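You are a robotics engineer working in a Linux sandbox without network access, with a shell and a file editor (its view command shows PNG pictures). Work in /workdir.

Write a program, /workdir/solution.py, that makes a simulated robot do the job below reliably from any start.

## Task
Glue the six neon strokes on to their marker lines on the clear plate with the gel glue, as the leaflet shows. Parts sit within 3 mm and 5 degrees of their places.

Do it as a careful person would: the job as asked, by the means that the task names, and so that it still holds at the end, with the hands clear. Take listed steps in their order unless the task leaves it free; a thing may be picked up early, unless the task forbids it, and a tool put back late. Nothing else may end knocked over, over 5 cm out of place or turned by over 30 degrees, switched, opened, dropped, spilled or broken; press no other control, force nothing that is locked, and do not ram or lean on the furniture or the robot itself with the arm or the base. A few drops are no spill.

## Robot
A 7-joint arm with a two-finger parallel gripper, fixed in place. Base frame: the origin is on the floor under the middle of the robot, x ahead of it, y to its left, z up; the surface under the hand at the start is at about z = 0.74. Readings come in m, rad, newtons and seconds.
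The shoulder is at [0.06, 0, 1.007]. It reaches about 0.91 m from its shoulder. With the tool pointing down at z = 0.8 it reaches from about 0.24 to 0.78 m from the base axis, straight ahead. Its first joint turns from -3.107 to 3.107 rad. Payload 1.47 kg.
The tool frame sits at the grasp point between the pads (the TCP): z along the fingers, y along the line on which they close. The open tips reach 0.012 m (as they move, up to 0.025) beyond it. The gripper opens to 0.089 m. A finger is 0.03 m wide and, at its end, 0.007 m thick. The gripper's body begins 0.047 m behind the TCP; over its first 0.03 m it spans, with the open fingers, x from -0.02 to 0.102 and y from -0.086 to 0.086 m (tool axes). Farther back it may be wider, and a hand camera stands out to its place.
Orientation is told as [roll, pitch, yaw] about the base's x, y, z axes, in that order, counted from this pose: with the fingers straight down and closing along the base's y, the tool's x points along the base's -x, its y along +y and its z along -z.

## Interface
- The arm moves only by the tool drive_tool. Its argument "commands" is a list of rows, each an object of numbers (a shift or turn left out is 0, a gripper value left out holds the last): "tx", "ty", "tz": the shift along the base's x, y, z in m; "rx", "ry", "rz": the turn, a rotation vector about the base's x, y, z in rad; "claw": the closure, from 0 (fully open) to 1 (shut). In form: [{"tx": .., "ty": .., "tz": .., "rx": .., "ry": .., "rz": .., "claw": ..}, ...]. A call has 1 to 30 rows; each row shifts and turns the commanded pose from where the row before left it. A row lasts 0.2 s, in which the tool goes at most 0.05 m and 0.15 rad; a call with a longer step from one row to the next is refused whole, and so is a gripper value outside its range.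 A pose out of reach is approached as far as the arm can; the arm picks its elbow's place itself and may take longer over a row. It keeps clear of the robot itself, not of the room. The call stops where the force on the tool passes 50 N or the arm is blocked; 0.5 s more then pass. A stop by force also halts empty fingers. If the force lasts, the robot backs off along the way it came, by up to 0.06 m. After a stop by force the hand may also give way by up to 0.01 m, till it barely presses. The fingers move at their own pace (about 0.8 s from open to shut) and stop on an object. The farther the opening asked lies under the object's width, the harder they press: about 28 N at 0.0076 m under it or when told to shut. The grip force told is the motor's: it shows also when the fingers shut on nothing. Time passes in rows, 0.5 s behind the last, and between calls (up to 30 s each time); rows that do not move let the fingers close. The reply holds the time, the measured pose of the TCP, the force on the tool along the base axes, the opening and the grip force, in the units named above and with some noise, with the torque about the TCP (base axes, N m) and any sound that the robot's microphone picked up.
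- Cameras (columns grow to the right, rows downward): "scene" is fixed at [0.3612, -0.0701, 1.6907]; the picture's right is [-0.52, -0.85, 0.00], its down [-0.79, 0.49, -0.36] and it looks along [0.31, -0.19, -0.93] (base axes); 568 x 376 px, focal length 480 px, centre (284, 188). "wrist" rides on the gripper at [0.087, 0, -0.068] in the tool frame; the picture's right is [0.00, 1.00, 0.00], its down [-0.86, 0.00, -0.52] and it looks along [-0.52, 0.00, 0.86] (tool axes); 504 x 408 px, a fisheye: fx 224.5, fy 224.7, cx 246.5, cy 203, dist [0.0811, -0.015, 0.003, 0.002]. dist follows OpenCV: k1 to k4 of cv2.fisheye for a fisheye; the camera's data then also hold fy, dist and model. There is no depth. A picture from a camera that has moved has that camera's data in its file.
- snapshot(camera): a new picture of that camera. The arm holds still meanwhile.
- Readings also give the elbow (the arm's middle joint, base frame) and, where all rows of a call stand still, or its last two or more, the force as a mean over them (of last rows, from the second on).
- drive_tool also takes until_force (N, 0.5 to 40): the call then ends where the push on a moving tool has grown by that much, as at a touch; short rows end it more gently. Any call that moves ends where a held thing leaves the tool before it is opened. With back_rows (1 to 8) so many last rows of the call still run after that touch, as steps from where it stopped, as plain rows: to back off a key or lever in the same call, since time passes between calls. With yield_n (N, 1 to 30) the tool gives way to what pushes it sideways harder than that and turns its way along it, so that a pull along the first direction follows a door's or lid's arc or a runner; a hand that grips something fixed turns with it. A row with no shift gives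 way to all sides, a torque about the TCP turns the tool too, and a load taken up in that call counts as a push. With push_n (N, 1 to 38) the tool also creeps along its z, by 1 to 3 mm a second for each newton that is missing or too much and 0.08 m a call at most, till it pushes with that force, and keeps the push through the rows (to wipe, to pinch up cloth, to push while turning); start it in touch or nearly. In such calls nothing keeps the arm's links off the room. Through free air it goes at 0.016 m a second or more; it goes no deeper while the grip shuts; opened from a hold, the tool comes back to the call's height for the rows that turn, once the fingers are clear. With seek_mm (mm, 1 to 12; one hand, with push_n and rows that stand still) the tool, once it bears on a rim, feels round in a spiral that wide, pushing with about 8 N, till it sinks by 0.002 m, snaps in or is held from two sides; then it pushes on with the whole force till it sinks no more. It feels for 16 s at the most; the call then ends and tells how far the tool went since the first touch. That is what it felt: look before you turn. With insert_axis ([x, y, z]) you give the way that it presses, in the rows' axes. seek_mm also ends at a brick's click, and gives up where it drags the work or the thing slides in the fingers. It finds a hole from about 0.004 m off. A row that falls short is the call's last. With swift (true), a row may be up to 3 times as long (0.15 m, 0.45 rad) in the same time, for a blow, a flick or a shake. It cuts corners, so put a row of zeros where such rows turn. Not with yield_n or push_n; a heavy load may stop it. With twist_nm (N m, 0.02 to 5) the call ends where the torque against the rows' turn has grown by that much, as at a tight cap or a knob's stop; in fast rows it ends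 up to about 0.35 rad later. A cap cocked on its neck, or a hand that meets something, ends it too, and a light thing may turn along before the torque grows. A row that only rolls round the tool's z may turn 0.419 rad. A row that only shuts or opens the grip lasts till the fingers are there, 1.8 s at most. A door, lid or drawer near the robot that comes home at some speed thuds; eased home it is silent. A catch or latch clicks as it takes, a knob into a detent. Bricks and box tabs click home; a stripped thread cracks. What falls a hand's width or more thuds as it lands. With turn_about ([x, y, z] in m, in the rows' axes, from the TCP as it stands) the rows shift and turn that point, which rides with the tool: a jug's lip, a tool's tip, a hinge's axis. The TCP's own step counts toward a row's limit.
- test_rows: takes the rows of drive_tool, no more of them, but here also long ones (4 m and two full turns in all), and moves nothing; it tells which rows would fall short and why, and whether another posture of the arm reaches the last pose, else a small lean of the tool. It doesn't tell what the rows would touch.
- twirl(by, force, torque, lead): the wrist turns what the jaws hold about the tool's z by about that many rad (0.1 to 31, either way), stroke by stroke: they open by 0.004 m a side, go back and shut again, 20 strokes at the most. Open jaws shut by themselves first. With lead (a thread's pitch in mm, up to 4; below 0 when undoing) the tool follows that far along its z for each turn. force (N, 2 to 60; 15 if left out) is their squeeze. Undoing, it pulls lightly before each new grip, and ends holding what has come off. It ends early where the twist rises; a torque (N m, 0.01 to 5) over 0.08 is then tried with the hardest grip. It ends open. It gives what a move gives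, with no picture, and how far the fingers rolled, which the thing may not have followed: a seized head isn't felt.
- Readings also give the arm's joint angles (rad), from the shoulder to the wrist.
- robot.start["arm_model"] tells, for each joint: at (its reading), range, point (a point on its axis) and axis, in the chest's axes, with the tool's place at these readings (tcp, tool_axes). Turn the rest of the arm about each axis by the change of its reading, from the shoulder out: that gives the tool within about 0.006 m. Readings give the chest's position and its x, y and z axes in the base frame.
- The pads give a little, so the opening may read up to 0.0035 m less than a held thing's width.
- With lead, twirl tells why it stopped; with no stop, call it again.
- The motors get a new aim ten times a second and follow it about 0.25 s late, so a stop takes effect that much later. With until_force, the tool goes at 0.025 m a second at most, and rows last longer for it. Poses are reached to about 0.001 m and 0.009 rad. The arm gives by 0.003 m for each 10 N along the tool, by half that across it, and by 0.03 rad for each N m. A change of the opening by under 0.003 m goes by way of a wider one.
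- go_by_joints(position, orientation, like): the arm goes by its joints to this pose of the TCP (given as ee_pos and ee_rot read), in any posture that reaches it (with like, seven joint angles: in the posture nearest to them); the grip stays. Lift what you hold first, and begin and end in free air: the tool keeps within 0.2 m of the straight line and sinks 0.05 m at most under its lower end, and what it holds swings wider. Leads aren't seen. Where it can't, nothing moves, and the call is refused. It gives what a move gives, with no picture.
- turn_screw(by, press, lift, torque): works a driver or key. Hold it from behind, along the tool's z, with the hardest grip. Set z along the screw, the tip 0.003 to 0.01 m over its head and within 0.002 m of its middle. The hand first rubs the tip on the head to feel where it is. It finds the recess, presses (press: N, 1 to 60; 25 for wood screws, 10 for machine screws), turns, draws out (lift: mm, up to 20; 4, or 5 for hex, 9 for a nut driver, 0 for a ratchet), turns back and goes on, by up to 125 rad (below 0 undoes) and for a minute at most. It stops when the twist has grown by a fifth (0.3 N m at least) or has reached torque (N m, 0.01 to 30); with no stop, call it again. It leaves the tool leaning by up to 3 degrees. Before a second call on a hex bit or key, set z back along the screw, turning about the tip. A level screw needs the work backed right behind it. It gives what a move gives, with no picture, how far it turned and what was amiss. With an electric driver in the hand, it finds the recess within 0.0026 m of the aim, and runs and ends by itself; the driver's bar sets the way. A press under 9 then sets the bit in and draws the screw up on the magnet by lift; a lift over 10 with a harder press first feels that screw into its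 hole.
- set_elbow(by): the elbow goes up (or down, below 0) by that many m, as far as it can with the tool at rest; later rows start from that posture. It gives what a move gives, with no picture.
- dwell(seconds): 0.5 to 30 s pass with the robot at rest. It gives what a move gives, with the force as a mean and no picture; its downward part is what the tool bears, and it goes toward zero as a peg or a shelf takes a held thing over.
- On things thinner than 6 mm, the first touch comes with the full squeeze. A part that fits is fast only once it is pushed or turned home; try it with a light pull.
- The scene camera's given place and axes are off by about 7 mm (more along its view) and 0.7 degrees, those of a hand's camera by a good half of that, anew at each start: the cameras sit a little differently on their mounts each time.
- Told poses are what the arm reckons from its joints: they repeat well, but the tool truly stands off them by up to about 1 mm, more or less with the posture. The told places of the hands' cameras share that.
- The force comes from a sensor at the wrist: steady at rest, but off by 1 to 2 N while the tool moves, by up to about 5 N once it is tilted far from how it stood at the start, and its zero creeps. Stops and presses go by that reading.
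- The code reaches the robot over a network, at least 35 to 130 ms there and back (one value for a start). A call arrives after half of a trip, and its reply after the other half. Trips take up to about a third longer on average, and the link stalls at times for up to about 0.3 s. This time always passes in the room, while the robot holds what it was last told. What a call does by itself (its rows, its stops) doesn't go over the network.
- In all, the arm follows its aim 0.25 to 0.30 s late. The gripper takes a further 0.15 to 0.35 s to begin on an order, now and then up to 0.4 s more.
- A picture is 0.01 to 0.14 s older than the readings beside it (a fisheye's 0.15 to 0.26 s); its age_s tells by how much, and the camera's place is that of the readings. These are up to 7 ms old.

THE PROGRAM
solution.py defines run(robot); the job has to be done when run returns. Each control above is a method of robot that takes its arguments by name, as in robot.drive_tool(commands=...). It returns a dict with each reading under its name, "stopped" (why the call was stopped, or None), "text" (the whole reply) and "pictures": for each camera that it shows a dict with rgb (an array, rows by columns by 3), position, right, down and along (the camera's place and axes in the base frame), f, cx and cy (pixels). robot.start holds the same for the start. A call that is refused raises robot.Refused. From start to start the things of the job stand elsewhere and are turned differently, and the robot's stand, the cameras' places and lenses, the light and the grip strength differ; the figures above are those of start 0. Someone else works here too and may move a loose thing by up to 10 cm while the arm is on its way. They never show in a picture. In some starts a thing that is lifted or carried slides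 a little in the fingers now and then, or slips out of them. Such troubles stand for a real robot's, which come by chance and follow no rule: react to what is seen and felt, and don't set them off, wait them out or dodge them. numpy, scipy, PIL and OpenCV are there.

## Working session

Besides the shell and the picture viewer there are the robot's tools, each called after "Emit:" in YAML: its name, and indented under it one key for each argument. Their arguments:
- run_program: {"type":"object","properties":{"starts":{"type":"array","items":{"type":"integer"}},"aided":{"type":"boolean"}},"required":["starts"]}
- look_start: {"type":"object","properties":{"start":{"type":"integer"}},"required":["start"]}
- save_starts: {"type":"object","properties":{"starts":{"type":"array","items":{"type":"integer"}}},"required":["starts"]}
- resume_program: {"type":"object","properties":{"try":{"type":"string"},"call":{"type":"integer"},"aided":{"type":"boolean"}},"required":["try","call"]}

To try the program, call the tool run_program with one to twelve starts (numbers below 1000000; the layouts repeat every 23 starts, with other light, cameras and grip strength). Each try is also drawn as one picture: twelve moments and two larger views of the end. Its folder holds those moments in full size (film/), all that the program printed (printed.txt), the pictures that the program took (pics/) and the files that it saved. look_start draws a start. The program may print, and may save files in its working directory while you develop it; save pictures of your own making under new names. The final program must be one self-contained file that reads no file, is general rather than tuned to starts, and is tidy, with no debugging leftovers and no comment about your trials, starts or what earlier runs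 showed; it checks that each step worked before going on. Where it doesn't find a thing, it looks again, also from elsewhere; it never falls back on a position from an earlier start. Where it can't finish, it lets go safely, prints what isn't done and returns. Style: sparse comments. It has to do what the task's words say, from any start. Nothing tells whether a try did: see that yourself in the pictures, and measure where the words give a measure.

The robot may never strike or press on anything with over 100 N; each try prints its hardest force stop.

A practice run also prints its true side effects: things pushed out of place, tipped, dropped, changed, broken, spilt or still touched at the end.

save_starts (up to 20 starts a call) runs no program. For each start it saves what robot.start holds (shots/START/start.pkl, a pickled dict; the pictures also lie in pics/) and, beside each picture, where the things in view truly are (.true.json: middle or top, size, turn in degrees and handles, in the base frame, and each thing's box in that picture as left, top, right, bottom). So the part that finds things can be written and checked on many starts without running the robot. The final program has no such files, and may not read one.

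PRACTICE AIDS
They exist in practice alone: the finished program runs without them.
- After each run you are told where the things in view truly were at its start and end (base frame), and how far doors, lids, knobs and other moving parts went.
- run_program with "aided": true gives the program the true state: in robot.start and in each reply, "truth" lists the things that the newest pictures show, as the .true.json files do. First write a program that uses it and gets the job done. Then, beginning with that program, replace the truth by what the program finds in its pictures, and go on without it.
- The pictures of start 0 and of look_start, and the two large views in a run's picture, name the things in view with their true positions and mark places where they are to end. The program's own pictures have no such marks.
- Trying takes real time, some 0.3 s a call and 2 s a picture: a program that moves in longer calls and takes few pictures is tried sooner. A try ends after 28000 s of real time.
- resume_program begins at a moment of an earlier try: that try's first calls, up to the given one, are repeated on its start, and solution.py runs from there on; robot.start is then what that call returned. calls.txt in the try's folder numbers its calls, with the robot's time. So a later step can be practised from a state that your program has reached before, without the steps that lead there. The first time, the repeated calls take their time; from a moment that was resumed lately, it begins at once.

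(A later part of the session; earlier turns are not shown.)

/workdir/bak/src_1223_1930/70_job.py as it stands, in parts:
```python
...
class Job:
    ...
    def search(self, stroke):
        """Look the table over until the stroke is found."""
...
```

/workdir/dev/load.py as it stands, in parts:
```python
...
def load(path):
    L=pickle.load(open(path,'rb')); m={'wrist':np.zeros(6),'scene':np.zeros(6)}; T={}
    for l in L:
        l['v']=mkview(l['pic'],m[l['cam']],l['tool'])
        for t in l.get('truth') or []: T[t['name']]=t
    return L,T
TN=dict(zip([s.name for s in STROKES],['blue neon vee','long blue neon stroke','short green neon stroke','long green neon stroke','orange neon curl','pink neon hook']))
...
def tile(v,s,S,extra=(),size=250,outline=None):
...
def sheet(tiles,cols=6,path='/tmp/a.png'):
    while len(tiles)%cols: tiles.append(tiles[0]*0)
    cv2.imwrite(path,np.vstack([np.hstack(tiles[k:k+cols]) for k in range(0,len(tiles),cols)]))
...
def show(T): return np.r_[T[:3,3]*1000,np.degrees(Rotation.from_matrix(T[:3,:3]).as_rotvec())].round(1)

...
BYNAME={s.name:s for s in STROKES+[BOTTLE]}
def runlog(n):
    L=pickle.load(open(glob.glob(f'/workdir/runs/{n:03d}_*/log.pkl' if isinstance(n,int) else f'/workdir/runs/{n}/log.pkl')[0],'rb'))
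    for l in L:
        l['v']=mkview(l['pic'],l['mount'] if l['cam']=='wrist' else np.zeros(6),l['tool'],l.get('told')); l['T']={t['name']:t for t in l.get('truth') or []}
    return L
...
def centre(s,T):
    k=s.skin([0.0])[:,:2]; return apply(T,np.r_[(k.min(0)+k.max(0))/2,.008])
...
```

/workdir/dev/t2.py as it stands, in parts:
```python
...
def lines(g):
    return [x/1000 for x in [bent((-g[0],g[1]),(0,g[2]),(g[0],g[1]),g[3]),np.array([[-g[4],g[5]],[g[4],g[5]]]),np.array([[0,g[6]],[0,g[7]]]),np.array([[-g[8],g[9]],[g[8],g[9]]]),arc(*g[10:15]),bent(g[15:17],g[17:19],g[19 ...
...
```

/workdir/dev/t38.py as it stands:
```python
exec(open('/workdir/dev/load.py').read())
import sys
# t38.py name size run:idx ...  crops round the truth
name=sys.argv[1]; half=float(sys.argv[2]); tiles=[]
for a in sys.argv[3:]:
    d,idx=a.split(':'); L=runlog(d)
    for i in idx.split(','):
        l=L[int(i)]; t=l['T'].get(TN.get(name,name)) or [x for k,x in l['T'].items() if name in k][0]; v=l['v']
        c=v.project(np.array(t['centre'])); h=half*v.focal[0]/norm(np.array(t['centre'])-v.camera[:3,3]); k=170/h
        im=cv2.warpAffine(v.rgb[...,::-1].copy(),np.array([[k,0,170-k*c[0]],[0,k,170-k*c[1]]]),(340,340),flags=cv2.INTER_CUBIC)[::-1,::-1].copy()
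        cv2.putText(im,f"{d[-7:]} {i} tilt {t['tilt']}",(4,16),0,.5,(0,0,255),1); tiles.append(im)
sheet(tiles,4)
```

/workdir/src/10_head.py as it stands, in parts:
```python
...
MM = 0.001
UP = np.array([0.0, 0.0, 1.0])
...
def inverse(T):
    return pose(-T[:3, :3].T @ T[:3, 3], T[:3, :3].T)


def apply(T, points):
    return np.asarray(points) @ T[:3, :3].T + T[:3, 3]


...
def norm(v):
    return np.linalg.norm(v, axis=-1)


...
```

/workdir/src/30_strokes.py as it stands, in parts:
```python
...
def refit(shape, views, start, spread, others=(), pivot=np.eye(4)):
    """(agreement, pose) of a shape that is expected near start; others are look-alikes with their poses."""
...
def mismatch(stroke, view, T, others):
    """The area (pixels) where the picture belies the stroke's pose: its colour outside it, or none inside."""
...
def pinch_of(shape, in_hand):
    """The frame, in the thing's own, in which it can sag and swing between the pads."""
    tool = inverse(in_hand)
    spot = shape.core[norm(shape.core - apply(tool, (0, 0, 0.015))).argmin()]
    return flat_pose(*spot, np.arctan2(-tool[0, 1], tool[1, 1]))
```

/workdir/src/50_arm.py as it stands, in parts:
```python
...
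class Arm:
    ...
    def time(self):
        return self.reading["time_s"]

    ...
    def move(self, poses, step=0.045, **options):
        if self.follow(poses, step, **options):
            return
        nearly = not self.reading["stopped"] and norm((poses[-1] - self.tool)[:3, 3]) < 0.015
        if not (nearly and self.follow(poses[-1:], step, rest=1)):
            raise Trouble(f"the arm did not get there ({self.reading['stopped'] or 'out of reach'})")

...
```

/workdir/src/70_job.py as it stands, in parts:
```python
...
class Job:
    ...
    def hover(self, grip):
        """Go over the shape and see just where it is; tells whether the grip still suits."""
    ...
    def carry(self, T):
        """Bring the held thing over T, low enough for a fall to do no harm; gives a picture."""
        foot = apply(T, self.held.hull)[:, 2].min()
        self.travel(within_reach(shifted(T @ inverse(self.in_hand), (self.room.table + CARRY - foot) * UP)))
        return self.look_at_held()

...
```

```bash
cd /workdir; cat dev/exp_grip.py; cat dev/w.py; grep -h -i "left the tool\|slipped out" runs/0[23]*/out.txt | wc -l; for d in runs/02[2-9]* runs/03*; do grep -H -B3 "left the tool\|slipped out" $d/out.txt 2>/dev/null | grep -v "^--" | awk -v d=$d '{print}' | sed 's/out.txt//' | cut -c6-150 | grep "TROUBLE"; done | sed 's/the arm did not get there//' | head -70
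```

```text
import traceback
def truth_of(job, thing):
    for cam in ('wrist', 'scene'):
        t = [t for t in job.arm.robot.snapshot(camera=cam)['truth'] if t['name'] == TN[thing.name]]
        if t: return t[0]
def true_pose(s, t):
    k = s.skin([0.0])[:, :2]; c = t['centre']
    return flat_pose(c[0], c[1], c[2] - 0.008, np.radians(t['yaw'])) @ pose(at_height(-(k.min(0) + k.max(0)) / 2, 0))
def chord_hold(s, mid_deg, half_deg, shift):
    c = at_height(CURL_CENTRE * MM, 0) - s.home[:3, 3]; inner = 17 * MM * np.cos(np.radians(half_deg))
    return pose(c, turn('z', np.radians(mid_deg + 90))) @ pose((shift * MM, -(inner + 25 * MM) / 2, 0)), 25 * MM - inner
def run(robot):
    job = Job(robot); dbg_start(job); job.survey(0); arm, room = job.arm, job.room
    s = STROKES[4]; base = list(s.holds)
    kinds = dict(span=base[0], mid=chord_hold(s, 100, 62, 0), end=chord_hold(s, 23, 28, 7))
    try:
        spot = next(p for p in free_spots(room, s, room.plate[:3, 3] - (0.2, 0, 0)) if norm(p[:2] - SHOULDER[:2]) > .41)
        first = True
        for n in range(N):
            kind = 'span' if first else KINDS[n % len(KINDS)]
            t = truth_of(job, s)
            if t['tilt'] > 5: dbg('toppled', t['tilt']); break
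            T = true_pose(s, t); T[2, 3] = room.table if T[2, 3] < room.table + 4 * MM else room.plate[2, 3]; room.things[s] = T
            s.holds = base if first else [kinds[kind]]
            g = next((g for g in grips(s) if room.allows(g.taking(T), g.spread, [s], LIFT)), None)
            if g is None: dbg('no grip'); break
            job.travel(within_reach(shifted(g.taking(T), HOVER * UP)), g.spread)
            view = arm.look(); sc, T = refit(s, [view], T, ON_LEVEL); room.things[s] = T
            goal = g.taking(T); near = shifted(goal, 0.016 * UP)
            try:
                arm.move([near], 0.02); arm.settle((0, 0, 0), near[:3, 3]); hit = arm.feel(shifted(arm.aim, -0.016 * UP), force=3, step=4 * MM)
                high = arm.tool[2, 3] - goal[2, 3]
                job.grasp(s, g.width, goal, T); room.forget(s); op = arm.opening; arm.rise(LIFT)
                arm.look(); e1 = dbg_err(s, job.held_at)
                R = flat_pose(*spot, bearing(spot) + 2.0 + n % 3) @ inverse(g.place)
                job.carry(shifted(R, 0.22 * np.cross(UP, outward(spot)) * (1 if spot[1] < 0 else -1))); e2 = dbg_err(s, job.held_at)
                job.carry(R); e3 = dbg_err(s, job.held_at)
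                job.lower(R); job.leave(R); arm.rise(LIFT); arm.look(); first = False
                dbg(kind, round(g.cost, 1), hit, round(high * 1000, 1), op, e1, '|', e2, '|', e3, '|', dbg_err(s, R))
            except Trouble as e:
                dbg(kind, 'TROUBLE', str(e)[:70], arm.opening); job.held = None; arm.fingers(0.07); job.put_away()
    except Exception as e: dbg('ERROR', traceback.format_exc()[-700:])
    dbg_end(job)
KINDS=['mid','end']; N=13
40
023_start11/: 296.2 p34 TROUBLE  (stopped in row 10: the held thing left the tool; the commanded pose is now the measure
023_start4/: 455.6 p53 TROUBLE  (stopped in row 9: the held thing left the tool; the commanded pose is now the measured 
023_start8/-  83.3 p13 TROUBLE  (out of reach) | w: [0.2011, -0.069, 1.2599] joints allow a turn about the tool's z of: 
023_start8/:  86.8 p15 TROUBLE  (stopped in row 7: the held thing left the tool; the commanded pose is now the measured 
024_start14/: 663.5 p83 TROUBLE  (stopped in row 7: the held thing left the tool; the commanded pose is now the measured
024_start16/: 217.2 p25 TROUBLE  (stopped in row 13: the held thing left the tool; the commanded pose is now the measure
024_start22/: 236.1 p31 TROUBLE  (stopped in row 6: the held thing left the tool; the commanded pose is now the measured
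024_start22/: 460.9 p62 TROUBLE  (stopped in row 9: the held thing left the tool; the commanded pose is now the measured
028_start5/: 112.5 p20 TROUBLE  (stopped in row 7: the held thing left the tool; the commanded pose is now the measured 
030_start11/: 114.1 p16 TROUBLE  (stopped in row 16: the held thing left the tool; the commanded pose is now the measure
030_start11/: 182.5 p28 TROUBLE  (stopped in row 8: the held thing left the tool; the commanded pose is now the measured
030_start11/: 338.2 p51 TROUBLE  (stopped in row 9: the held thing left the tool; the commanded pose is now the measured
030_start11/: 789.0 p104 TROUBLE  (stopped in row 8: the held thing left the tool; the commanded pose is now the measure
030_start14/: 113.1 p17 TROUBLE the blue vee slipped out of the fingers |  -6.283] chest position: [0.0, 0.0001, 1.007] chest axes: [[1.0, 0.0, 0
030_start14/: 515.6 p66 TROUBLE  (stopped in row 13: the held thing left the tool; the commanded pose is now the measure
030_start16/: 415.7 p46 TROUBLE  (stopped in row 8: the held thing left the tool; the commanded pose is now the measured
030_start16/: 529.5 p66 TROUBLE  (stopped in row 7: the held thing left the tool; the commanded pose is now the measured
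030_start22/: 207.2 p35 TROUBLE  (stopped in row 18: the held thing left the tool; the commanded pose is now the measure
030_start22/: 400.0 p62 TROUBLE the glue bottle slipped out of the fingers | 4] elbow: [0.2711, -0.0489, 1.211] joints allow a turn about the too
030_start8/: 477.1 p52 TROUBLE  (stopped in row 12: the held thing left the tool; the commanded pose is now the measured
031_start14/-  80.9 p15 end TROUBLE the fingers did not close on the orange curl 0.022
031_start14/:  98.7 p18 mid TROUBLE the orange curl slipped out of the fingers 0.0
031_start22/- 138.1 p24 end TROUBLE the fingers did not close on the orange curl 0.022
031_start22/: 151.6 p26 mid TROUBLE the orange curl slipped out of the fingers 0.0
032_start11/: 295.5 p38 TROUBLE  (stopped in row 14: the held thing left the tool; the commanded pose is now the measure
032_start11/: 350.5 p50 TROUBLE the short green stroke slipped out of the fingers | , 0.148] elbow: [0.1552, -0.1969, 1.209] joints allow a turn 
032_start11/: 592.1 p82 TROUBLE  (stopped in row 9: the held thing left the tool; the commanded pose is now the measured
032_start11/: 850.2 p126 TROUBLE  (stopped in row 8: the held thing left the tool; the commanded pose is now the measure
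032_start14/: 183.2 p23 TROUBLE  (stopped in row 9: the held thing left the tool; the commanded pose is now the measured
032_start14/: 558.0 p67 TROUBLE the glue bottle slipped out of the fingers | ow: [0.213, -0.0248, 1.2611] joints allow a turn about the tool's z 
032_start16/:  69.8 p12 TROUBLE  (stopped in row 12: the held thing left the tool; the commanded pose is now the measure
032_start16/: 213.1 p34 TROUBLE  (stopped in row 10: the held thing left the tool; the commanded pose is now the measure
032_start16/: 487.5 p69 TROUBLE  (stopped in row 15: the held thing left the tool; the commanded pose is now the measure
032_start16/: 580.2 p84 TROUBLE  (stopped in row 6: the held thing left the tool; the commanded pose is now the measured
032_start16/:1132.3 p155 TROUBLE  (stopped in row 11: the held thing left the tool; the commanded pose is now the measur
032_start16/:1301.9 p181 TROUBLE  (stopped in row 18: the held thing left the tool; the commanded pose is now the measur
032_start3/: 207.5 p25 TROUBLE  (stopped in row 3: the held thing left the tool; the commanded pose is now the measured 
032_start3/: 730.9 p95 TROUBLE  (stopped in row 9: the held thing left the tool; the commanded pose is now the measured 
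032_start8/: 116.3 p16 TROUBLE  (stopped in row 29: the held thing left the tool; the commanded pose is now the measured
032_start8/: 178.3 p28 TROUBLE  (stopped in row 11: the held thing left the tool; the commanded pose is now the measured
032_start8/: 638.8 p80 TROUBLE  (stopped in row 15: the held thing left the tool; the commanded pose is now the measured
```

```bash
cd /workdir; cat > dev/t48.py <<'E'
exec(open('/workdir/dev/load.py').read())
import sys,re,os
TN['glue bottle']='gel glue bottle'
for d in sorted(sum([glob.glob(f'/workdir/runs/{int(a):03d}_*') for a in sys.argv[1:]],[])):
    if not os.path.exists(d+'/log.pkl'): continue
    L=pickle.load(open(d+'/log.pkl','rb'))
    for line in open(d+'/out.txt'):
        if 'TROUBLE' in line and ('left the tool' in line or 'slipped out' in line):
            i=int(re.search(r' p(\d+) ',line)[1])+1; l=L[i]
            name=l['held'] or next((n for n in TN if n in line.split('|')[0]),None)
            t=None
            for m in L[i:i+8]:
                t=t or next((x for x in m['truth'] or [] if x['name']==TN.get(name)),None)
            hp=l['tool'][:3,3]; P=l['plate']
            row=re.search(r'row (\d+)',line.split('|')[0])
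            print(d[14:],i,name,'row',row and row[1],'hand h',round((hp[2]-.74)*1000),'lean',round(np.degrees(np.arccos(-l['tool'][2,2]))),'|',t and ('tilt',t['tilt'],'dist',round(norm((np.array(t['centre'])-hp)[:2])*1000),'z',round(t['centre'][2]*1000-740),'on plate',(apply(inverse(P),t['centre'])[:2]*1000).round()))
E
python3 dev/t48.py 23 24 30 32
```

```text
023_start11 35 short green stroke row 10 hand h 98 lean 0 | ('tilt', 90, 'dist', 130, 'z', 4, 'on plate', array([128., -44.]))
023_start4 54 orange curl row 9 hand h 97 lean 8 | ('tilt', 0, 'dist', 41, 'z', 8, 'on plate', array([-155.,   69.]))
023_start8 16 glue bottle row 7 hand h 153 lean 23 | ('tilt', 90, 'dist', 206, 'z', 20, 'on plate', array([ 14., -17.]))
024_start14 84 glue bottle row 7 hand h 176 lean 23 | ('tilt', 90, 'dist', 84, 'z', 13, 'on plate', array([132.,  58.]))
024_start16 26 long blue stroke row 13 hand h 100 lean 0 | ('tilt', 110, 'dist', 107, 'z', 5, 'on plate', array([-154.,  -51.]))
024_start22 32 glue bottle row 6 hand h 182 lean 23 | ('tilt', 0, 'dist', 2, 'z', 60, 'on plate', array([191., 117.]))
024_start22 63 glue bottle row 9 hand h 152 lean 23 | ('tilt', 90, 'dist', 78, 'z', 16, 'on plate', array([29., 80.]))
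030_start11 17 blue vee row 16 hand h 98 lean 0 | ('tilt', 0, 'dist', 38, 'z', 15, 'on plate', array([-62.,   5.]))
030_start11 29 blue vee row 8 hand h 88 lean 0 | ('tilt', 0, 'dist', 70, 'z', 8, 'on plate', array([-181.,  -10.]))
030_start11 52 glue bottle row 9 hand h 146 lean 23 | ('tilt', 180, 'dist', 59, 'z', 55, 'on plate', array([17., 55.]))
030_start11 105 orange curl row 8 hand h 96 lean 0 | ('tilt', 119, 'dist', 30, 'z', 17, 'on plate', array([-263.,  135.]))
030_start14 18 blue vee row None hand h 49 lean 0 | ('tilt', 0, 'dist', 25, 'z', 15, 'on plate', array([ 1., -2.]))
030_start14 67 orange curl row 13 hand h 93 lean 0 | ('tilt', 90, 'dist', 25, 'z', 25, 'on plate', array([-41.,  72.]))
030_start16 47 orange curl row 8 hand h 98 lean 12 | ('tilt', 141, 'dist', 66, 'z', 22, 'on plate', array([-109.,  198.]))
030_start16 67 orange curl row 7 hand h 96 lean 0 | ('tilt', 0, 'dist', 73, 'z', 8, 'on plate', array([-196.,   25.]))
030_start22 36 blue vee row 18 hand h 95 lean 0 | ('tilt', 0, 'dist', 17, 'z', 15, 'on plate', array([-32.,   5.]))
030_start22 63 glue bottle row None hand h 180 lean 23 | ('tilt', 85, 'dist', 55, 'z', 16, 'on plate', array([152., 148.]))
030_start8 53 orange curl row 12 hand h 98 lean 3 | ('tilt', 0, 'dist', 89, 'z', 8, 'on plate', array([-167.,  218.]))
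032_start11 39 short green stroke row 14 hand h 62 lean 0 | ('tilt', 90, 'dist', 109, 'z', 4, 'on plate', array([150., -37.]))
032_start11 51 short green stroke row None hand h 62 lean 56 | ('tilt', 180, 'dist', 44, 'z', 8, 'on plate', array([ 250., -148.]))
032_start11 83 glue bottle row 9 hand h 156 lean 23 | ('tilt', 90, 'dist', 54, 'z', 13, 'on plate', array([102., 142.]))
032_start11 127 orange curl row 8 hand h 57 lean 0 | ('tilt', 90, 'dist', 26, 'z', 17, 'on plate', array([-255.,   75.]))
032_start14 24 glue bottle row 9 hand h 156 lean 23 | ('tilt', 98, 'dist', 47, 'z', 19, 'on plate', array([ 66., 120.]))
032_start14 68 glue bottle row None hand h 178 lean 23 | ('tilt', 90, 'dist', 61, 'z', 13, 'on plate', array([148.,  76.]))
032_start16 13 glue bottle row 12 hand h 148 lean 23 | ('tilt', 90, 'dist', 52, 'z', 20, 'on plate', array([83., 82.]))
032_start16 35 glue bottle row 10 hand h 153 lean 23 | ('tilt', 81, 'dist', 76, 'z', 15, 'on plate', array([133.,  55.]))
032_start16 70 long blue stroke row 15 hand h 61 lean 0 | ('tilt', 6, 'dist', 112, 'z', 13, 'on plate', array([-121.,  -38.]))
032_start16 85 glue bottle row 6 hand h 181 lean 23 | ('tilt', 0, 'dist', 1, 'z', 60, 'on plate', array([196., 116.]))
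032_start16 156 glue bottle row 11 hand h 175 lean 23 | ('tilt', 90, 'dist', 141, 'z', 20, 'on plate', array([65., 58.]))
032_start16 182 pink hook row 18 hand h 59 lean 0 | ('tilt', 0, 'dist', 78, 'z', 8, 'on plate', array([159., -45.]))
032_start3 26 long blue stroke row 3 hand h 60 lean 0 | ('tilt', 0, 'dist', 11, 'z', 8, 'on plate', array([-200., -197.]))
032_start3 96 orange curl row 9 hand h 59 lean 0 | ('tilt', 180, 'dist', 55, 'z', 8, 'on plate', array([-188.,   71.]))
032_start8 17 blue vee row 29 hand h 61 lean 0 | ('tilt', 0, 'dist', 24, 'z', 15, 'on plate', array([-26.,  13.]))
032_start8 29 blue vee row 11 hand h 61 lean 0 | ('tilt', 0, 'dist', 75, 'z', 15, 'on plate', array([  3., -54.]))
032_start8 81 glue bottle row 15 hand h 135 lean 23 | ('tilt', 90, 'dist', 25, 'z', 20, 'on plate', array([-0., 83.]))
```

```bash
cd /workdir; python3 dev/t38.py "orange neon curl" 0.04 032_start3:103,104,105,106 032_start11:134,135,136,137 030_start16:55,56,57,58 030_start8:60,61,62,63
```

```text
(no output)
```

View /tmp/a.png

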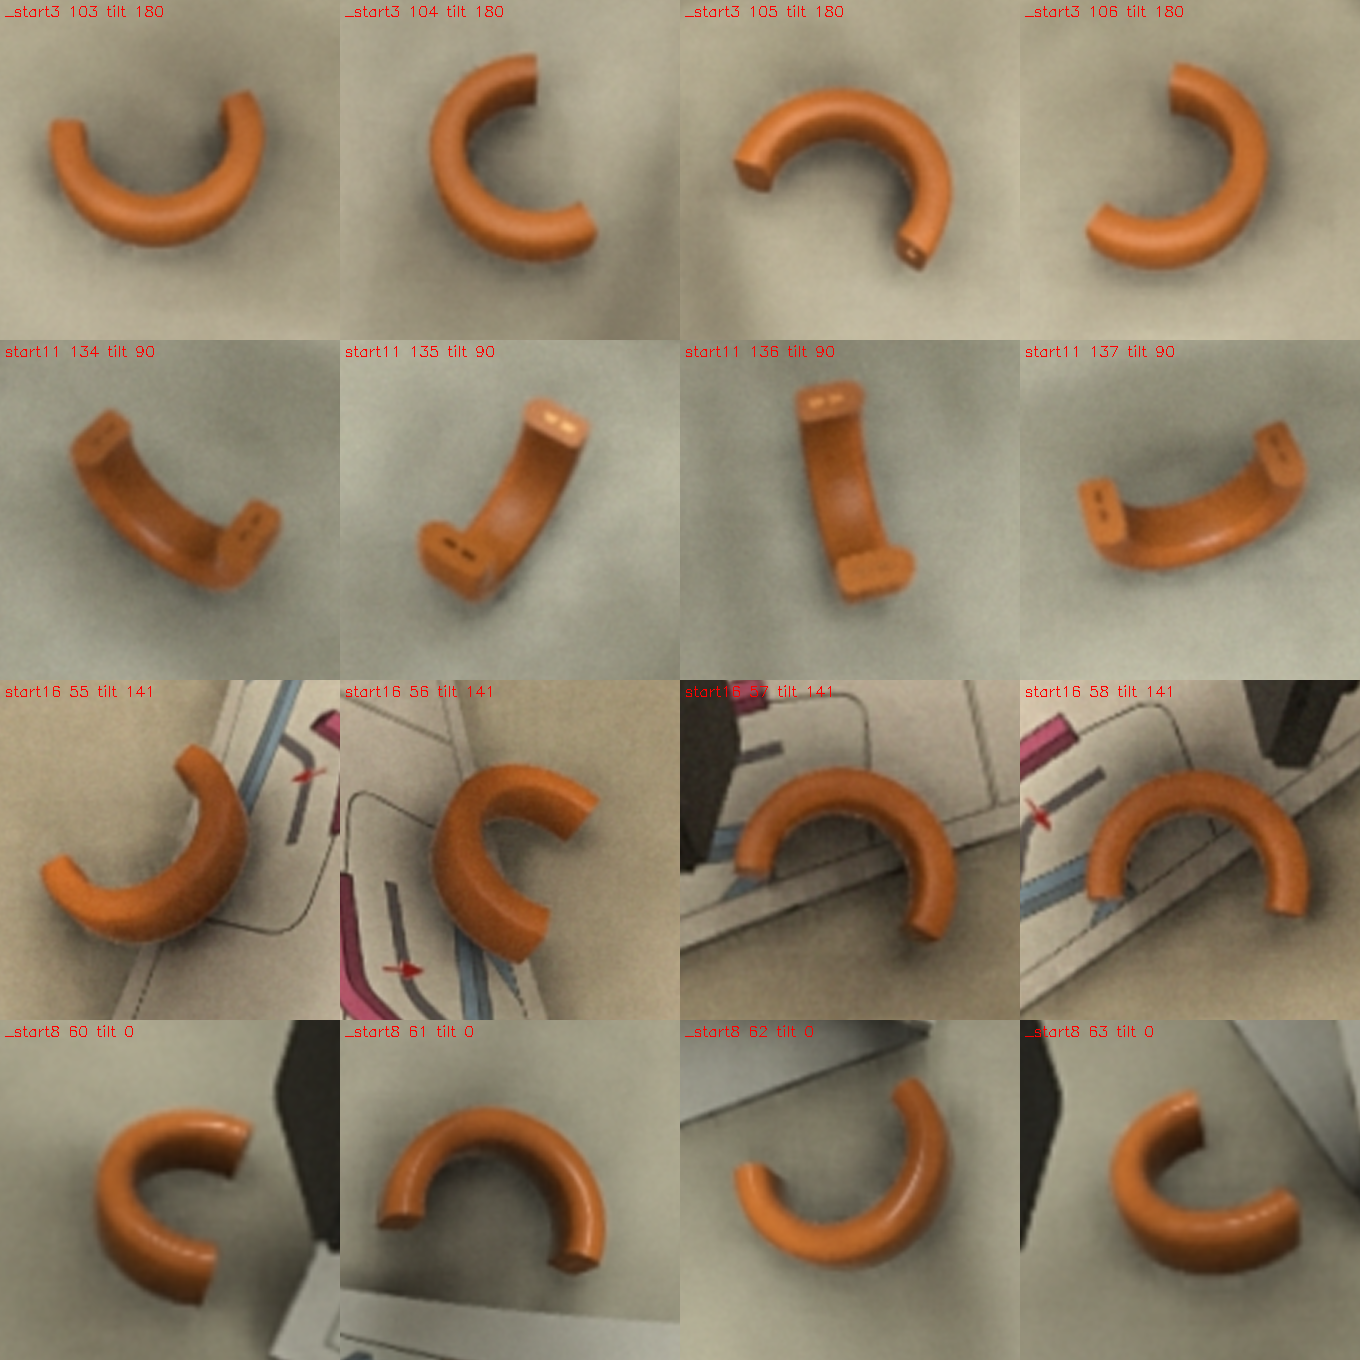

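```bash
cd /workdir; cat > dev/t49.py <<'E'
exec(open('/workdir/dev/load.py').read())
import sys,re,os,time
rows={}
for d in sorted(sum([glob.glob(f'/workdir/runs/{int(a):03d}_*') for a in sys.argv[1:]],[])):
    if not os.path.exists(d+'/log.pkl'): continue
    L=runlog(d[14:])
    for line in open(d+'/out.txt'):
        if ' carry ' in line:
            i=int(re.search(r' p(\d+) ',line)[1]); l=L[i]; s=BYNAME[l['held']]; v=l['v']; T=l['tool']@l['in_hand']
            others=[(BYNAME[n],P) for n,P in l['strokes'].items() if n!=s.name and n in TN]
            t0=time.process_time(); pv=pinch_of(s,l['in_hand'])
            sc,F=refit(s,[v],T,(2*MM,0.4*MM,1*MM,0.004,0.1,0.004 if s.name!='orange curl' else .1),others,pv)
            t=l['T'].get(TN[s.name])
            rows.setdefault(s.name,[]).append(f"{d[14:]:12} {i:3} area {mismatch(s,v,T,others):4} sc {sc:.2f} {show(inverse(T@pv)@F@pv)} tilt {t and t['tilt']} err {t and ((centre(s,T)-t['centre'])*1000).round(1)} {time.process_time()-t0:.1f}s")
for k,r in rows.items():
    print(k)
    print('\n'.join(r))
E
python3 dev/t49.py 24 30 32 > /tmp/o.txt; grep -A22 "blue vee" /tmp/o.txt | head -24;  grep -A16 "pink hook" /tmp/o.txt; grep -A14 "orange curl" /tmp/o.txt
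```

```text
blue vee
024_start0    17 area    0 sc 0.98 [-1.1 -0.1 -2.7 -0.1 -7.1 -0. ] tilt 0 err [ 0.2 -0.2  0.7] 0.1s
024_start1    17 area    0 sc 0.96 [ 0.6  0.2 -3.5 -0.4 -6.5 -0.1] tilt 0 err [ 0.1 -0.3  0.4] 0.1s
024_start14   26 area    0 sc 0.88 [ 0.3  0.3  0.4 -0.2 -0.6  0.4] tilt 0 err [ 1.4  1.3 -1.2] 0.1s
024_start14   29 area    0 sc 0.96 [-0.   0.2  1.9 -0.3 -7.7  0.2] tilt 2 err [0.3 0.7 1.2] 0.1s
024_start14   38 area    0 sc 0.95 [-0.3 -0.2 -3.3 -0.6 -7.9  0.1] tilt 0 err [-0.7  0.1 -0.8] 0.1s
024_start16   17 area    0 sc 0.93 [-0.5 -0.  -1.8  0.4 -4.1  0. ] tilt 0 err [-1.1 -0.2 -0.3] 0.1s
024_start17   17 area    0 sc 0.87 [-0.1  0.1  2.8 -0.3 -4.9  0.2] tilt 0 err [ 0.5  0.6 -0.4] 0.1s
024_start18   21 area   24 sc 0.95 [ 0.3  0.1 -2.2 -0.2 -4.9 -0.1] tilt 0 err [-0.2 -0.6  0.6] 0.1s
024_start19   17 area    0 sc 0.95 [-0.2 -0.1 -2.9 -0.1 -6.3 -0.1] tilt 0 err [-0.   0.7  0.1] 0.1s
024_start20   17 area    0 sc 0.92 [-0.6  0.2  0.6 -0.3  0.1  0.1] tilt 0 err [ 0.2  0.7 -0.4] 0.1s
024_start21   17 area    0 sc 0.96 [ 0.7  0.3 -3.3 -0.4 -6.1  0.1] tilt 0 err [-0.5 -0.8 -0.4] 0.1s
024_start22   17 area  348 sc 0.93 [-0.4  0.2 -3.  -0.4  0.1  0.1] tilt 3 err [-0.5 -0.8  2.9] 0.1s
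024_start22   28 area  124 sc 0.75 [-1.4  0.3  0.5 -0.1 -3.6  0.2] tilt 4 err [-1.6 -1.6 -3.4] 0.1s
024_start3    17 area    0 sc 0.91 [-0.3  0.   1.4 -0.3 -2.3  0.1] tilt 0 err [0.1 0.1 0.2] 0.1s
024_start3    21 area    0 sc 0.90 [-0.4 -0.   2.3 -0.4 -4.7 -0.1] tilt 3 err [ 0.2  0.8 -0.9] 0.1s
024_start3    30 area    0 sc 0.92 [-2.4  0.1  1.6  0.2 -4.1  0.3] tilt 3 err [-2.6 -3.1 -4.6] 0.1s
024_start9    21 area    0 sc 0.88 [ 0.2  0.3  2.6 -0.4 -5.8  0.2] tilt 0 err [ 0.2 -0.2  0.4] 0.1s
030_start11   47 area   16 sc 0.93 [-1.9 -0.4 -2.6 -0.2 -7.8 -0.2] tilt 1 err [-0.5 -0.4  1.3] 0.1s
030_start14   17 area    0 sc 0.85 [-0.1  0.3 -0.3  0.1 -0.8  0. ] tilt 2 err [1.1 0.6 1.5] 0.1s
030_start16   17 area    0 sc 0.93 [ 1.3  0.3  1.5 -0.1 -4.4  0.2] tilt 0 err [-1.2  0.6  0.1] 0.1s
030_start17   17 area    0 sc 0.93 [ 0.2  0.1  0.7 -0.2 -1.6  0.2] tilt 1 err [ 0.5  1.  -0.6] 0.1s
030_start22   56 area    0 sc 0.88 [-0.2  0.1  2.1 -0.2 -4.6  0.1] tilt 0 err [ 0.1 -0.   0.3] 0.1s
pink hook
024_start0    56 area    0 sc 0.96 [-0.  -0.4 -1.2 -0.  -4.3  0.1] tilt 0 err [-0.6 -0.3  0.8] 0.1s
024_start0    65 area    0 sc 0.94 [ 0.8 -0.2  1.3 -0.1 -4.7  0.2] tilt 0 err [0.4 0.2 0.1] 0.1s
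024_start1    65 area   16 sc 0.54 [ 2.7 -0.1 -0.4  0.2 -1.9 -0.4] tilt 1 err [-0.4 -0.3 -0.8] 0.1s
024_start18   66 area    0 sc 0.95 [-0.1 -0.1  0.3 -0.2 -1.8  0.4] tilt 1 err [ 1.2 -0.4 -0.6] 0.1s
024_start19   66 area    0 sc 0.95 [ 0.4 -0.1 -0.5 -0.   3.2 -0.1] tilt 1 err [0.2 0.5 0. ] 0.1s
024_start20   65 area    0 sc 0.74 [-1.2 -0.5  0.6  0.   1.4 -0.3] tilt 1 err [ 0.3 -0.6 -0.3] 0.1s
024_start21   65 area    0 sc 0.75 [-0.3  0.4  0.8 -0.  -0.8  0. ] tilt 1 err [ 0.1 -0.9  0.2] 0.1s
024_start9    69 area    0 sc 0.94 [ 0.6  0.2 -0.5 -0.2 -2.1  0.4] tilt 0 err [-0.5 -1.1  0. ] 0.1s
030_start16   94 area    0 sc 0.95 [ 1.8 -0.4 -1.2 -0.  -1.9  0.3] tilt 0 err [-0.8  0.8 -0.5] 0.1s
030_start3    64 area    0 sc 0.00 [ 0. -0.  0.  0. -0. -0.] tilt 0 err [ 0.1 -0.1 -0.2] 0.0s
032_start14  112 area    0 sc 0.98 [ 0.4  0.1 -0.9 -0.1 -3.3  0.3] tilt 3 err [ 0.2 -0.1  1.1] 0.1s
032_start16  200 area    0 sc 0.95 [ 0.2  0.  -0.4 -0.1 -4.4  0.2] tilt 2 err [-0.4 -0.1  0.7] 0.1s
032_start17   67 area    0 sc 0.97 [ 0.8  0.1  0.5 -0.2 -3.   0.4] tilt 0 err [0.2 1.  0.3] 0.1s
032_start3   124 area    0 sc 0.94 [-0.8 -0.1  0.2  0.   0.6 -0. ] tilt 1 err [-0.2  0.3  0.7] 0.1s
032_start8   116 area    0 sc 0.80 [-2.  -0.7  0.3  0.   6.5 -0.2] tilt 5 err [-0.3 -0.2  3. ] 0.1s
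orange curl
024_start0    53 area    0 sc 0.94 [-0.7  0.  -0.1  0.1 -1.5  0.1] tilt 0 err [-0.3 -0.2  0.5] 0.1s
024_start1    56 area    0 sc 0.93 [-1.6  0.3  0.9  0.  -0.6 -0.1] tilt 0 err [-0.2 -0.3 -0.2] 0.1s
024_start14   77 area    0 sc 0.96 [-0.4  0.3 -0.4  0.1 -1.4  0.4] tilt 0 err [-0.8  0.1 -0.3] 0.1s
024_start18   57 area    0 sc 0.96 [-0.7  0.1  0.3  0.1 -2.1 -0.1] tilt 0 err [ 0.2 -0.3  0.2] 0.1s
024_start19   48 area    0 sc 0.76 [-2.5  0.1  2.4 -0.  -3.5 -0. ] tilt 0 err [-0.7  0.5  0. ] 0.1s
024_start19   57 area    0 sc 0.94 [-0.4  0.5  0.   0.1 -1.5 -1.1] tilt 0 err [-0.9  1.  -0. ] 0.1s
024_start20   56 area    0 sc 0.95 [-0.8  0.5  0.1  0.1 -1.3 -0.3] tilt 1 err [-1.  -0.3 -0.4] 0.1s
024_start21   47 area    0 sc 0.95 [ 1.6  0.3 -0.4 -0.1 -2.1  1.4] tilt 0 err [ 0.9 -0.5 -0.2] 0.1s
024_start21   56 area    0 sc 0.94 [-0.9  0.2  0.5  0.2 -1.1  0.4] tilt 0 err [-1.2 -1.2  0.2] 0.1s
024_start9    60 area    0 sc 0.98 [ 0.3  0.  -1.   0.  -1.1  1.1] tilt 0 err [-0.4 -0.6  0.4] 0.1s
030_start16   85 area    0 sc 0.96 [-0.1 -0.   0.   0.  -2.9  0.5] tilt 1 err [-0.2 -0.2 -1. ] 0.1s
030_start3    55 area   32 sc 0.74 [-2.1  0.   3.2  0.1 -4.4 -0.2] tilt 0 err [-1.1 -0.1 -0.1] 0.1s
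032_start14  103 area    0 sc 0.95 [-0.2  0.2 -0.8  0.  -1.7 -0. ] tilt 0 err [-1.6 -0.7 -0.6] 0.1s
032_start16  149 area    0 sc 0.93 [ 0.3  0.2 -0.4 -0.  -2.  -0.1] tilt 1 err [-0.7 -0.5 -0.6] 0.1s
```

```bash
cd /workdir; sed -n 1,24p runs/032_start14/out.txt | cut -c1-200; grep -h " down " runs/032*/out.txt | cut -c1-120 | head -50; grep -A12 "^blue vee" /tmp/o.txt >/dev/null; grep "^032.* [0-9]* area" /tmp/o.txt | head -6
```

```text
  44.2 p9 level 0.7463 fit 0.7452 [-0.32 -0.2   0.28]
  45.7 p9 survey [570.1  70.7 746.3  -0.   -0.  -90. ] found 6 leaflets [[738.1, 74.7, -5.0], [774.1, 638.7, -4.0]] mount [ 5.11  2.51  3.66 -4.99  3.39 -5.4 ]
  45.7 p9 ==== blue vee
  53.6 p10 over blue vee 1.0 [-2.   0.  -0.2] err [-1.   0.7 -0.7] 0 tilt 0 cost 0.0
  58.5 p11 holder 0.92 [0.3 0.7] err [ 0.8  0.  -0.2] tilt 0
  63.1 p11 gripped [-0.   0.3 -1.1  0.   0.3  0.3] [0.3, -0.7, -0.5]
  65.1 p12 hold glue bottle 0.92 [-0.   0.2  0.6 -0.   0.   0. ] 0.0256 old err [ 0.8  0.3 -0.8] tilt 0 new err [ 1.   0.5 -0.2] tilt 0
  65.1 p12 route 0 0 17
  69.5 p13 hold glue bottle 0.93 [ 0.   0.2  0.7 -0.   0.   0. ] 0.0256 old err [ 0.8  0.9 -0.9] tilt 0 new err [ 0.8  1.1 -0.2] tilt 0
  69.5 p13 plate 117 [-0.1  0.3 -0. ]
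  74.3 p13 dot [0.2 0.2 0.1] [0.0, -0.7, -0.2]
  78.6 p13 dot [-0.3  0.4  0.4] [0.2, -0.3, 0.3]
  81.7 p13 dot [-0.3 -0.1  3.9] [0.5, -0.5, -0.2]
  83.3 p14 hold glue bottle 0.92 [ 0.  -0.   1.  -0.2  0.   0. ] 0.0256 old err [ 0.6  0.5 -1.6] tilt 0 new err [ 0.7  0.7 -0.6] tilt 0
  83.3 p14 dots seen 3 of 3
  83.3 p14 route 0 0 15
  88.1 p15 hold glue bottle 0.86 [ 0.   0.2 -2.6 -0.   0.  -0. ] 0.0256 old err [ 0.8 -0.   1.7] tilt 0 new err [ 0.9  0.1 -0.9] tilt 0
  91.8 p15 returned [1.  0.3 3. ] [-0.1, -0.2, 0.5]
  99.8 p16 over blue vee 1.0 [-0.   0.2 -0. ] err [-1.2  0.7 -0.7] 0 tilt 0 cost 0.0
 104.9 p16 took [-0.2 -0.   0.2 -0.   0.1  0.2] [0.1, -0.3, -0.5]
 106.1 p16 route 0 0 26
 112.1 p17 plate 55 [-0.4  0.1 -0. ]
 112.1 p17 carry blue vee 388 0.0079 err [0.1 1.4 1.9] -0 tilt 5
 112.1 p17 glue age 37.8
 125.3 p21 down [-0.1  0.  -0.1  0.   0.  -0.2] [-0.1, 0.0, 1.7]
 215.5 p30 down [-0.5 -0.2  0.   0.   0.  -0.2] [0.6, -0.2, 1.1]
 460.0 p69 down [-0.2 -0.1  2.4 -0.1  0.  -0. ] [-2.3, 0.9, 6.9]
 545.2 p78 down [-0.5  0.1  0.8  0.1 -0.1 -0.1] [-0.1, 1.2, 2.4]
 735.5 p113 down [0.1 1.  4.7 0.1 0.2 0. ] [-2.2, 0.7, 7.8]
 117.0 p17 down [-0.4 -0.5  4.5 -0.1 -0.1 -0.5] [-0.5, -0.2, 0.3]
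 261.1 p36 down [ 0.7  0.7  1.7  0.4 -0.3 -0.3] [-0.8, 0.5, 3.1]
 384.0 p50 down [-0.2  0.7  0.5  0.   0.2 -0.4] [1.4, 0.4, 1.0]
 434.4 p53 down [ 0.2  0.1  1.6 -0.1  0.  -0.3] [-1.0, 0.1, 3.3]
 499.2 p61 down [-0.1 -0.2  0.2  0.2  0.   0.2] [-0.3, 0.0, -0.1]
 626.2 p80 down [ 0.9  1.3  2.6  0.4 -0.4 -0.3] [-1.3, 1.0, 6.4]
 749.7 p94 down [ 0.8 -0.5  0.2 -0.1  0.1  0.1] [0.2, 0.0, 0.5]
 840.5 p103 down [ 0.3 -0.5  0.1  0.1  0.1  0.2] [-0.8, -0.6, 1.6]
 924.0 p112 down [-0.5 -0.3  3.2 -0.1  0.2  0.1] [-2.3, -0.6, 5.6]
 140.9 p25 down [-0.4 -0.2 -0.1  0.3 -0.2  0.1] [0.5, 0.4, 1.4]
 281.1 p47 down [0.3 0.2 0.5 0.2 0.1 0.1] [-0.8, 0.1, 3.0]
 400.6 p61 down [ 0.5  0.3  0.2  0.1 -0.1 -0.2] [0.3, 0.1, 0.6]
 566.5 p82 down [ 0.1 -0.   0.2  0.1 -0.2  0.1] [-0.8, 0.0, 1.2]
 677.2 p104 down [-0.   0.  -0.6  0.2 -0.1  0.2] [-0.4, -0.1, 0.1]
 724.8 p110 down [-0.3 -0.5  0.1  0.1 -0.  -0.2] [0.0, -0.2, 0.7]
 740.8 p112 down [ 0.4  0.4  0.6  0.3 -0.1  0.1] [-1.1, -0.4, 2.9]
 801.5 p120 down [ 0.1 -0.2 -0.3 -0.1  0.1  0.1] [-0.7, 0.4, 1.6]
 888.1 p129 down [ 0.  -0.4 -0.1 -0.1  0.2 -0. ] [0.2, -0.3, 1.4]
 966.7 p138 down [-0.   0.4  0.5  0.2  0.1  0.3] [-0.3, -0.1, 2.2]
1014.5 p141 down [-0.1  0.9 -0.3 -0.2  0.1  0.3] [-0.3, -0.2, 2.7]
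1075.7 p149 down [-0.2  0.7  0.3  0.1  0.1 -0.1] [-1.7, -0.3, 2.8]
1198.6 p168 down [ 0.2  0.1 -0.2  0.1  0.2  0. ] [-0.4, -0.3, 0.9]
1418.6 p200 down [-0.5  1.4  1.5  0.5  0.1 -0.3] [-1.3, 0.0, 6.0]
 110.5 p17 down [-0.5  0.3  0.9  0.2  0.   0.1] [-0.6, -0.1, 3.1]
 202.7 p26 down [ 0.1  0.2  0.4 -0.1 -0.1 -0. ] [-0.3, 0.1, 0.7]
 281.5 p35 down [ 0.1  0.6 -0.1 -0.1  0.3 -0. ] [-0.5, -0.1, 2.7]
 327.5 p39 down [ 0.3 -0.2  0.2 -0.3  0.1 -0.2] [0.0, -0.2, 1.3]
 384.5 p47 down [-0.5  0.2  0.2 -0.3  0.  -0.3] [-0.6, 0.0, 2.3]
 433.0 p50 down [ 0.3 -0.   2.1  0.3  0.2  0.3] [-1.1, -0.7, 3.4]
 488.1 p58 down [ 0.3  0.   0.1  0.1 -0.1 -0.1] [-0.2, -0.7, 1.9]
 589.7 p67 down [ 0.   0.6 -0.1 -0.1  0.1  0.4] [-2.2, -0.5, 4.1]
 122.9 p17 down [-0.9  0.1  0.1  0.2 -0.2  0.2] [-0.4, -0.2, 0.8]
 324.9 p44 down [ 0.3 -0.2  1.4  0.   0.   0. ] [-2.1, 1.1, 5.1]
 468.6 p66 down [ 0.2 -0.3 -0.1  0.1  0.   0.1] [-0.9, 0.8, 0.9]
 487.2 p68 down [-0.2  0.4 -0.1 -0.1  0.2  0.2] [-0.8, 0.3, 3.6]
 544.5 p76 down [ 0.3  0.5  0.5  0.   0.2 -0. ] [-1.9, 1.2, 3.8]
 592.2 p79 down [0.1 0.1 2.8 0.5 0.1 0. ] [-2.7, 2.2, 6.0]
 648.5 p87 down [-0.4 -0.2 -0.1  0.3 -0.  -0.4] [0.0, 0.4, 2.3]
 842.1 p115 down [-0.1 -0.2  2.2  0.  -0.1  0.2] [-2.4, 0.6, 5.4]
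 929.0 p124 down [ 0.7  0.3  0.2 -0.3 -0.   0.4] [-1.0, 0.3, 2.0]
 244.5 p41 down [-0.   0.3  1.4 -0.1  0.1  0.4] [-1.3, 1.3, 4.9]
 317.2 p49 down [0.3 0.3 0.  0.  0.  0.1] [-0.4, 0.3, 1.8]
 406.0 p58 down [ 0.1 -0.5  0.2  0.   0.   0. ] [-1.1, 0.9, 3.1]
 493.5 p67 down [ 0.6  0.  -0.2  0.   0.   0. ] [-0.9, 0.7, 2.2]
 588.4 p76 down [-0.4 -0.5  0.   0.   0.   0.2] [0.2, -0.4, 2.8]
032_start11   21 area   16 sc 0.93 [-0.3 -0.4 -3.3 -0.4 -8.4 -0.1] tilt 0 err [-0.5 -0.6 -0.4] 0.1s
032_start14   17 area  388 sc 0.93 [ -0.2   0.4   2.1  -0.2 -12.7   0.4] tilt 5 err [0.1 1.4 1.9] 0.1s
032_start16   61 area    0 sc 0.95 [-0.3 -0.1 -2.   0.5 -5.2 -0.1] tilt 0 err [-1.3  0.5  0. ] 0.1s
032_start17   17 area    0 sc 0.96 [-0.   0.1  3.4 -0.2 -5.7  0. ] tilt 0 err [0.5 0.3 0. ] 0.1s
032_start3    17 area    0 sc 0.93 [ 0.  -0.1  3.1 -0.1 -7.2 -0.2] tilt 0 err [ 0.3 -0.   0.3] 0.1s
032_start8    49 area    0 sc 0.95 [-0.8 -0.1 -1.7 -0.1 -5.6 -0. ] tilt 0 err [ 0.5 -0.8 -0.1] 0.1s
```

```bash
cd /workdir; cat > dev/t50.py <<'E'
exec(open('/workdir/dev/load.py').read())
import sys
tiles=[]
for a in sys.argv[1:]:
    d,idx=a.split(':'); L=runlog(d)
    for i in idx.split(','):
        l=L[int(i)]; tiles.append(tile(l['v'],BYNAME[l['held']],l['tool']@l['in_hand'],size=440))
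sheet(tiles,3)
E
python3 dev/t50.py 032_start14:17,103,112 024_start0:17 024_start21:17 032_start8:116
```

```text
(no output)
```

View /tmp/a.png

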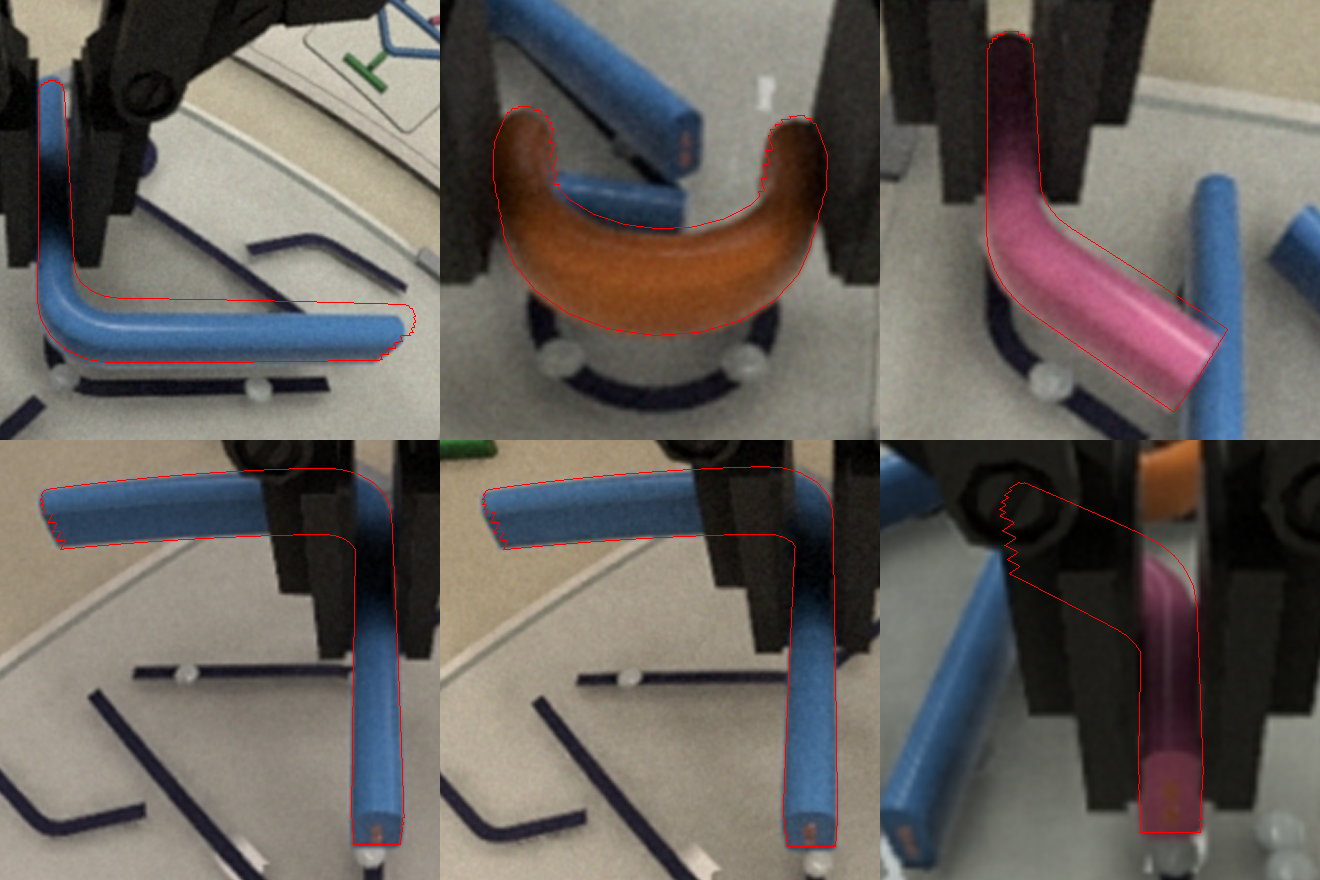

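```bash
cd /workdir; cat > dev/t51.py <<'E'
exec(open('/workdir/dev/load.py').read())
import sys,re,os,time
rows={}
for d in sorted(sum([glob.glob(f'/workdir/runs/{int(a):03d}_*') for a in sys.argv[1:]],[])):
    if not os.path.exists(d+'/log.pkl'): continue
    L=runlog(d[14:]); lines=open(d+'/out.txt').read().split('\n')
    for k,line in enumerate(lines):
        if ' off TRUE' in line:
            i=int(re.search(r' p(\d+) ',line)[1]); c=L[i-1]; h=L[i-2]
            if not c['held'] or c['held'] not in TN: continue
            s=BYNAME[c['held']]; n=TN[s.name]
            if n not in c['T'] or n not in h['T'] or L[i]['T'][n]['tilt']>2: continue
            def loc(l,e):
                x=-l['tool'][:3,0]*[1,1,0]; x/=norm(x); return np.array([e@x,e@np.cross(UP,x)])*1000
            ov=[x for x in lines[:k] if ' over ' in x][-1]; e0=np.array(re.search(r'err \[(.*?)\]',ov)[1].split(),float)/1000
            e1=centre(s,c['tool']@c['in_hand'])-c['T'][n]['centre']
            p=L[i]['T'].get('marked clear plate'); P=L[i]['plate']
            ep=P[:3,3]-p['centre']
            e2=np.array(re.search(r'TRUE \[(.*?)\]',line)[1].split(),float)/1000
            dn=np.array(re.search(r'\[(.*?)\]',[x for x in lines[:k] if ' down ' in x][-1])[1].split(),float)
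            rows.setdefault(s.name,[]).append((d[14:],np.r_[-loc(h,e0),-loc(c,e1),loc(c,ep),loc(c,e2),np.degrees(np.arccos(-c['tool'][2,2]))]))
print('true-believed: hover(x,y) carry(x,y) | plate believed-true | final | lean')
for k,r in rows.items():
    a=np.array([x[1] for x in r]); print(k,len(r),'\n mean',a.mean(0).round(1),'\n sd  ',a.std(0).round(1))
    for d,x in r:
        if norm(x[6:8])>1.9: print('   ',d,x.round(1))
E
python3 dev/t51.py 24 30 32
```

```text
true-believed: hover(x,y) carry(x,y) | plate believed-true | final | lean
blue vee 11 
 mean [-0.3  0.1 -0.5 -0.1  0.   0.  -0.3  0.3  0.2] 
 sd   [0.6 0.7 0.7 0.4 0.6 0.7 1.  0.5 0.1]
    032_start16 [-0.6 -1.2 -1.3 -0.6 -1.1  1.9 -2.8  1.4  0.3]
long blue stroke 12 
 mean [ 0.6  0.2  0.4  0.2  0.2 -0.1  0.7 -0.1  0.2] 
 sd   [0.5 0.6 0.9 0.4 0.5 0.5 0.8 0.5 0.1]
    030_start8 [ 0.7 -0.8 -0.1 -0.3  0.9  0.8  2.   1.   0.2]
    032_start3 [ 1.6 -0.1  1.7  0.3  0.2 -0.4  2.  -0.   0. ]
short green stroke 11 
 mean [ 0.3 -0.2  0.2  0.1  0.   0.1  0.3  0.3  0.2] 
 sd   [0.4 0.6 0.5 0.3 0.4 0.4 0.6 0.8 0.1]
long green stroke 11 
 mean [ 0.3 -0.1  0.7  0.1  0.4 -0.   1.4 -0.   2.5] 
 sd   [0.6 0.4 0.6 0.6 0.5 0.8 0.8 0.6 7.3]
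    030_start16 [ 1.7 -0.5  2.   0.7 -0.3 -1.   2.  -0.   0.2]
    030_start17 [-0.1  0.5  0.8  1.1  0.6 -0.3  2.   0.  25.6]
    030_start3 [-0.4 -0.7  1.3 -0.4  1.6  0.9  3.   1.   0.3]
    032_start14 [ 0.5 -0.3  1.1 -0.8  0.6  1.   2.  -0.   0.2]
orange curl 6 
 mean [-0.2  0.4 -0.3 -0.2  0.2 -0.5 -0.1 -0.3  1.7] 
 sd   [0.9 0.7 0.9 0.1 0.6 0.2 0.8 0.5 3.2]
pink hook 7 
 mean [ 0.2  0.2  0.2  0.  -0.7 -0.4 -0.4 -0.2  2.6] 
 sd   [0.5 0.5 0.5 0.3 1.7 0.5 1.2 0.7 3.8]
    030_start3 [-0.  -0.2  0.1  0.1 -4.7 -0.3 -2.7 -1.6  8.7]
```

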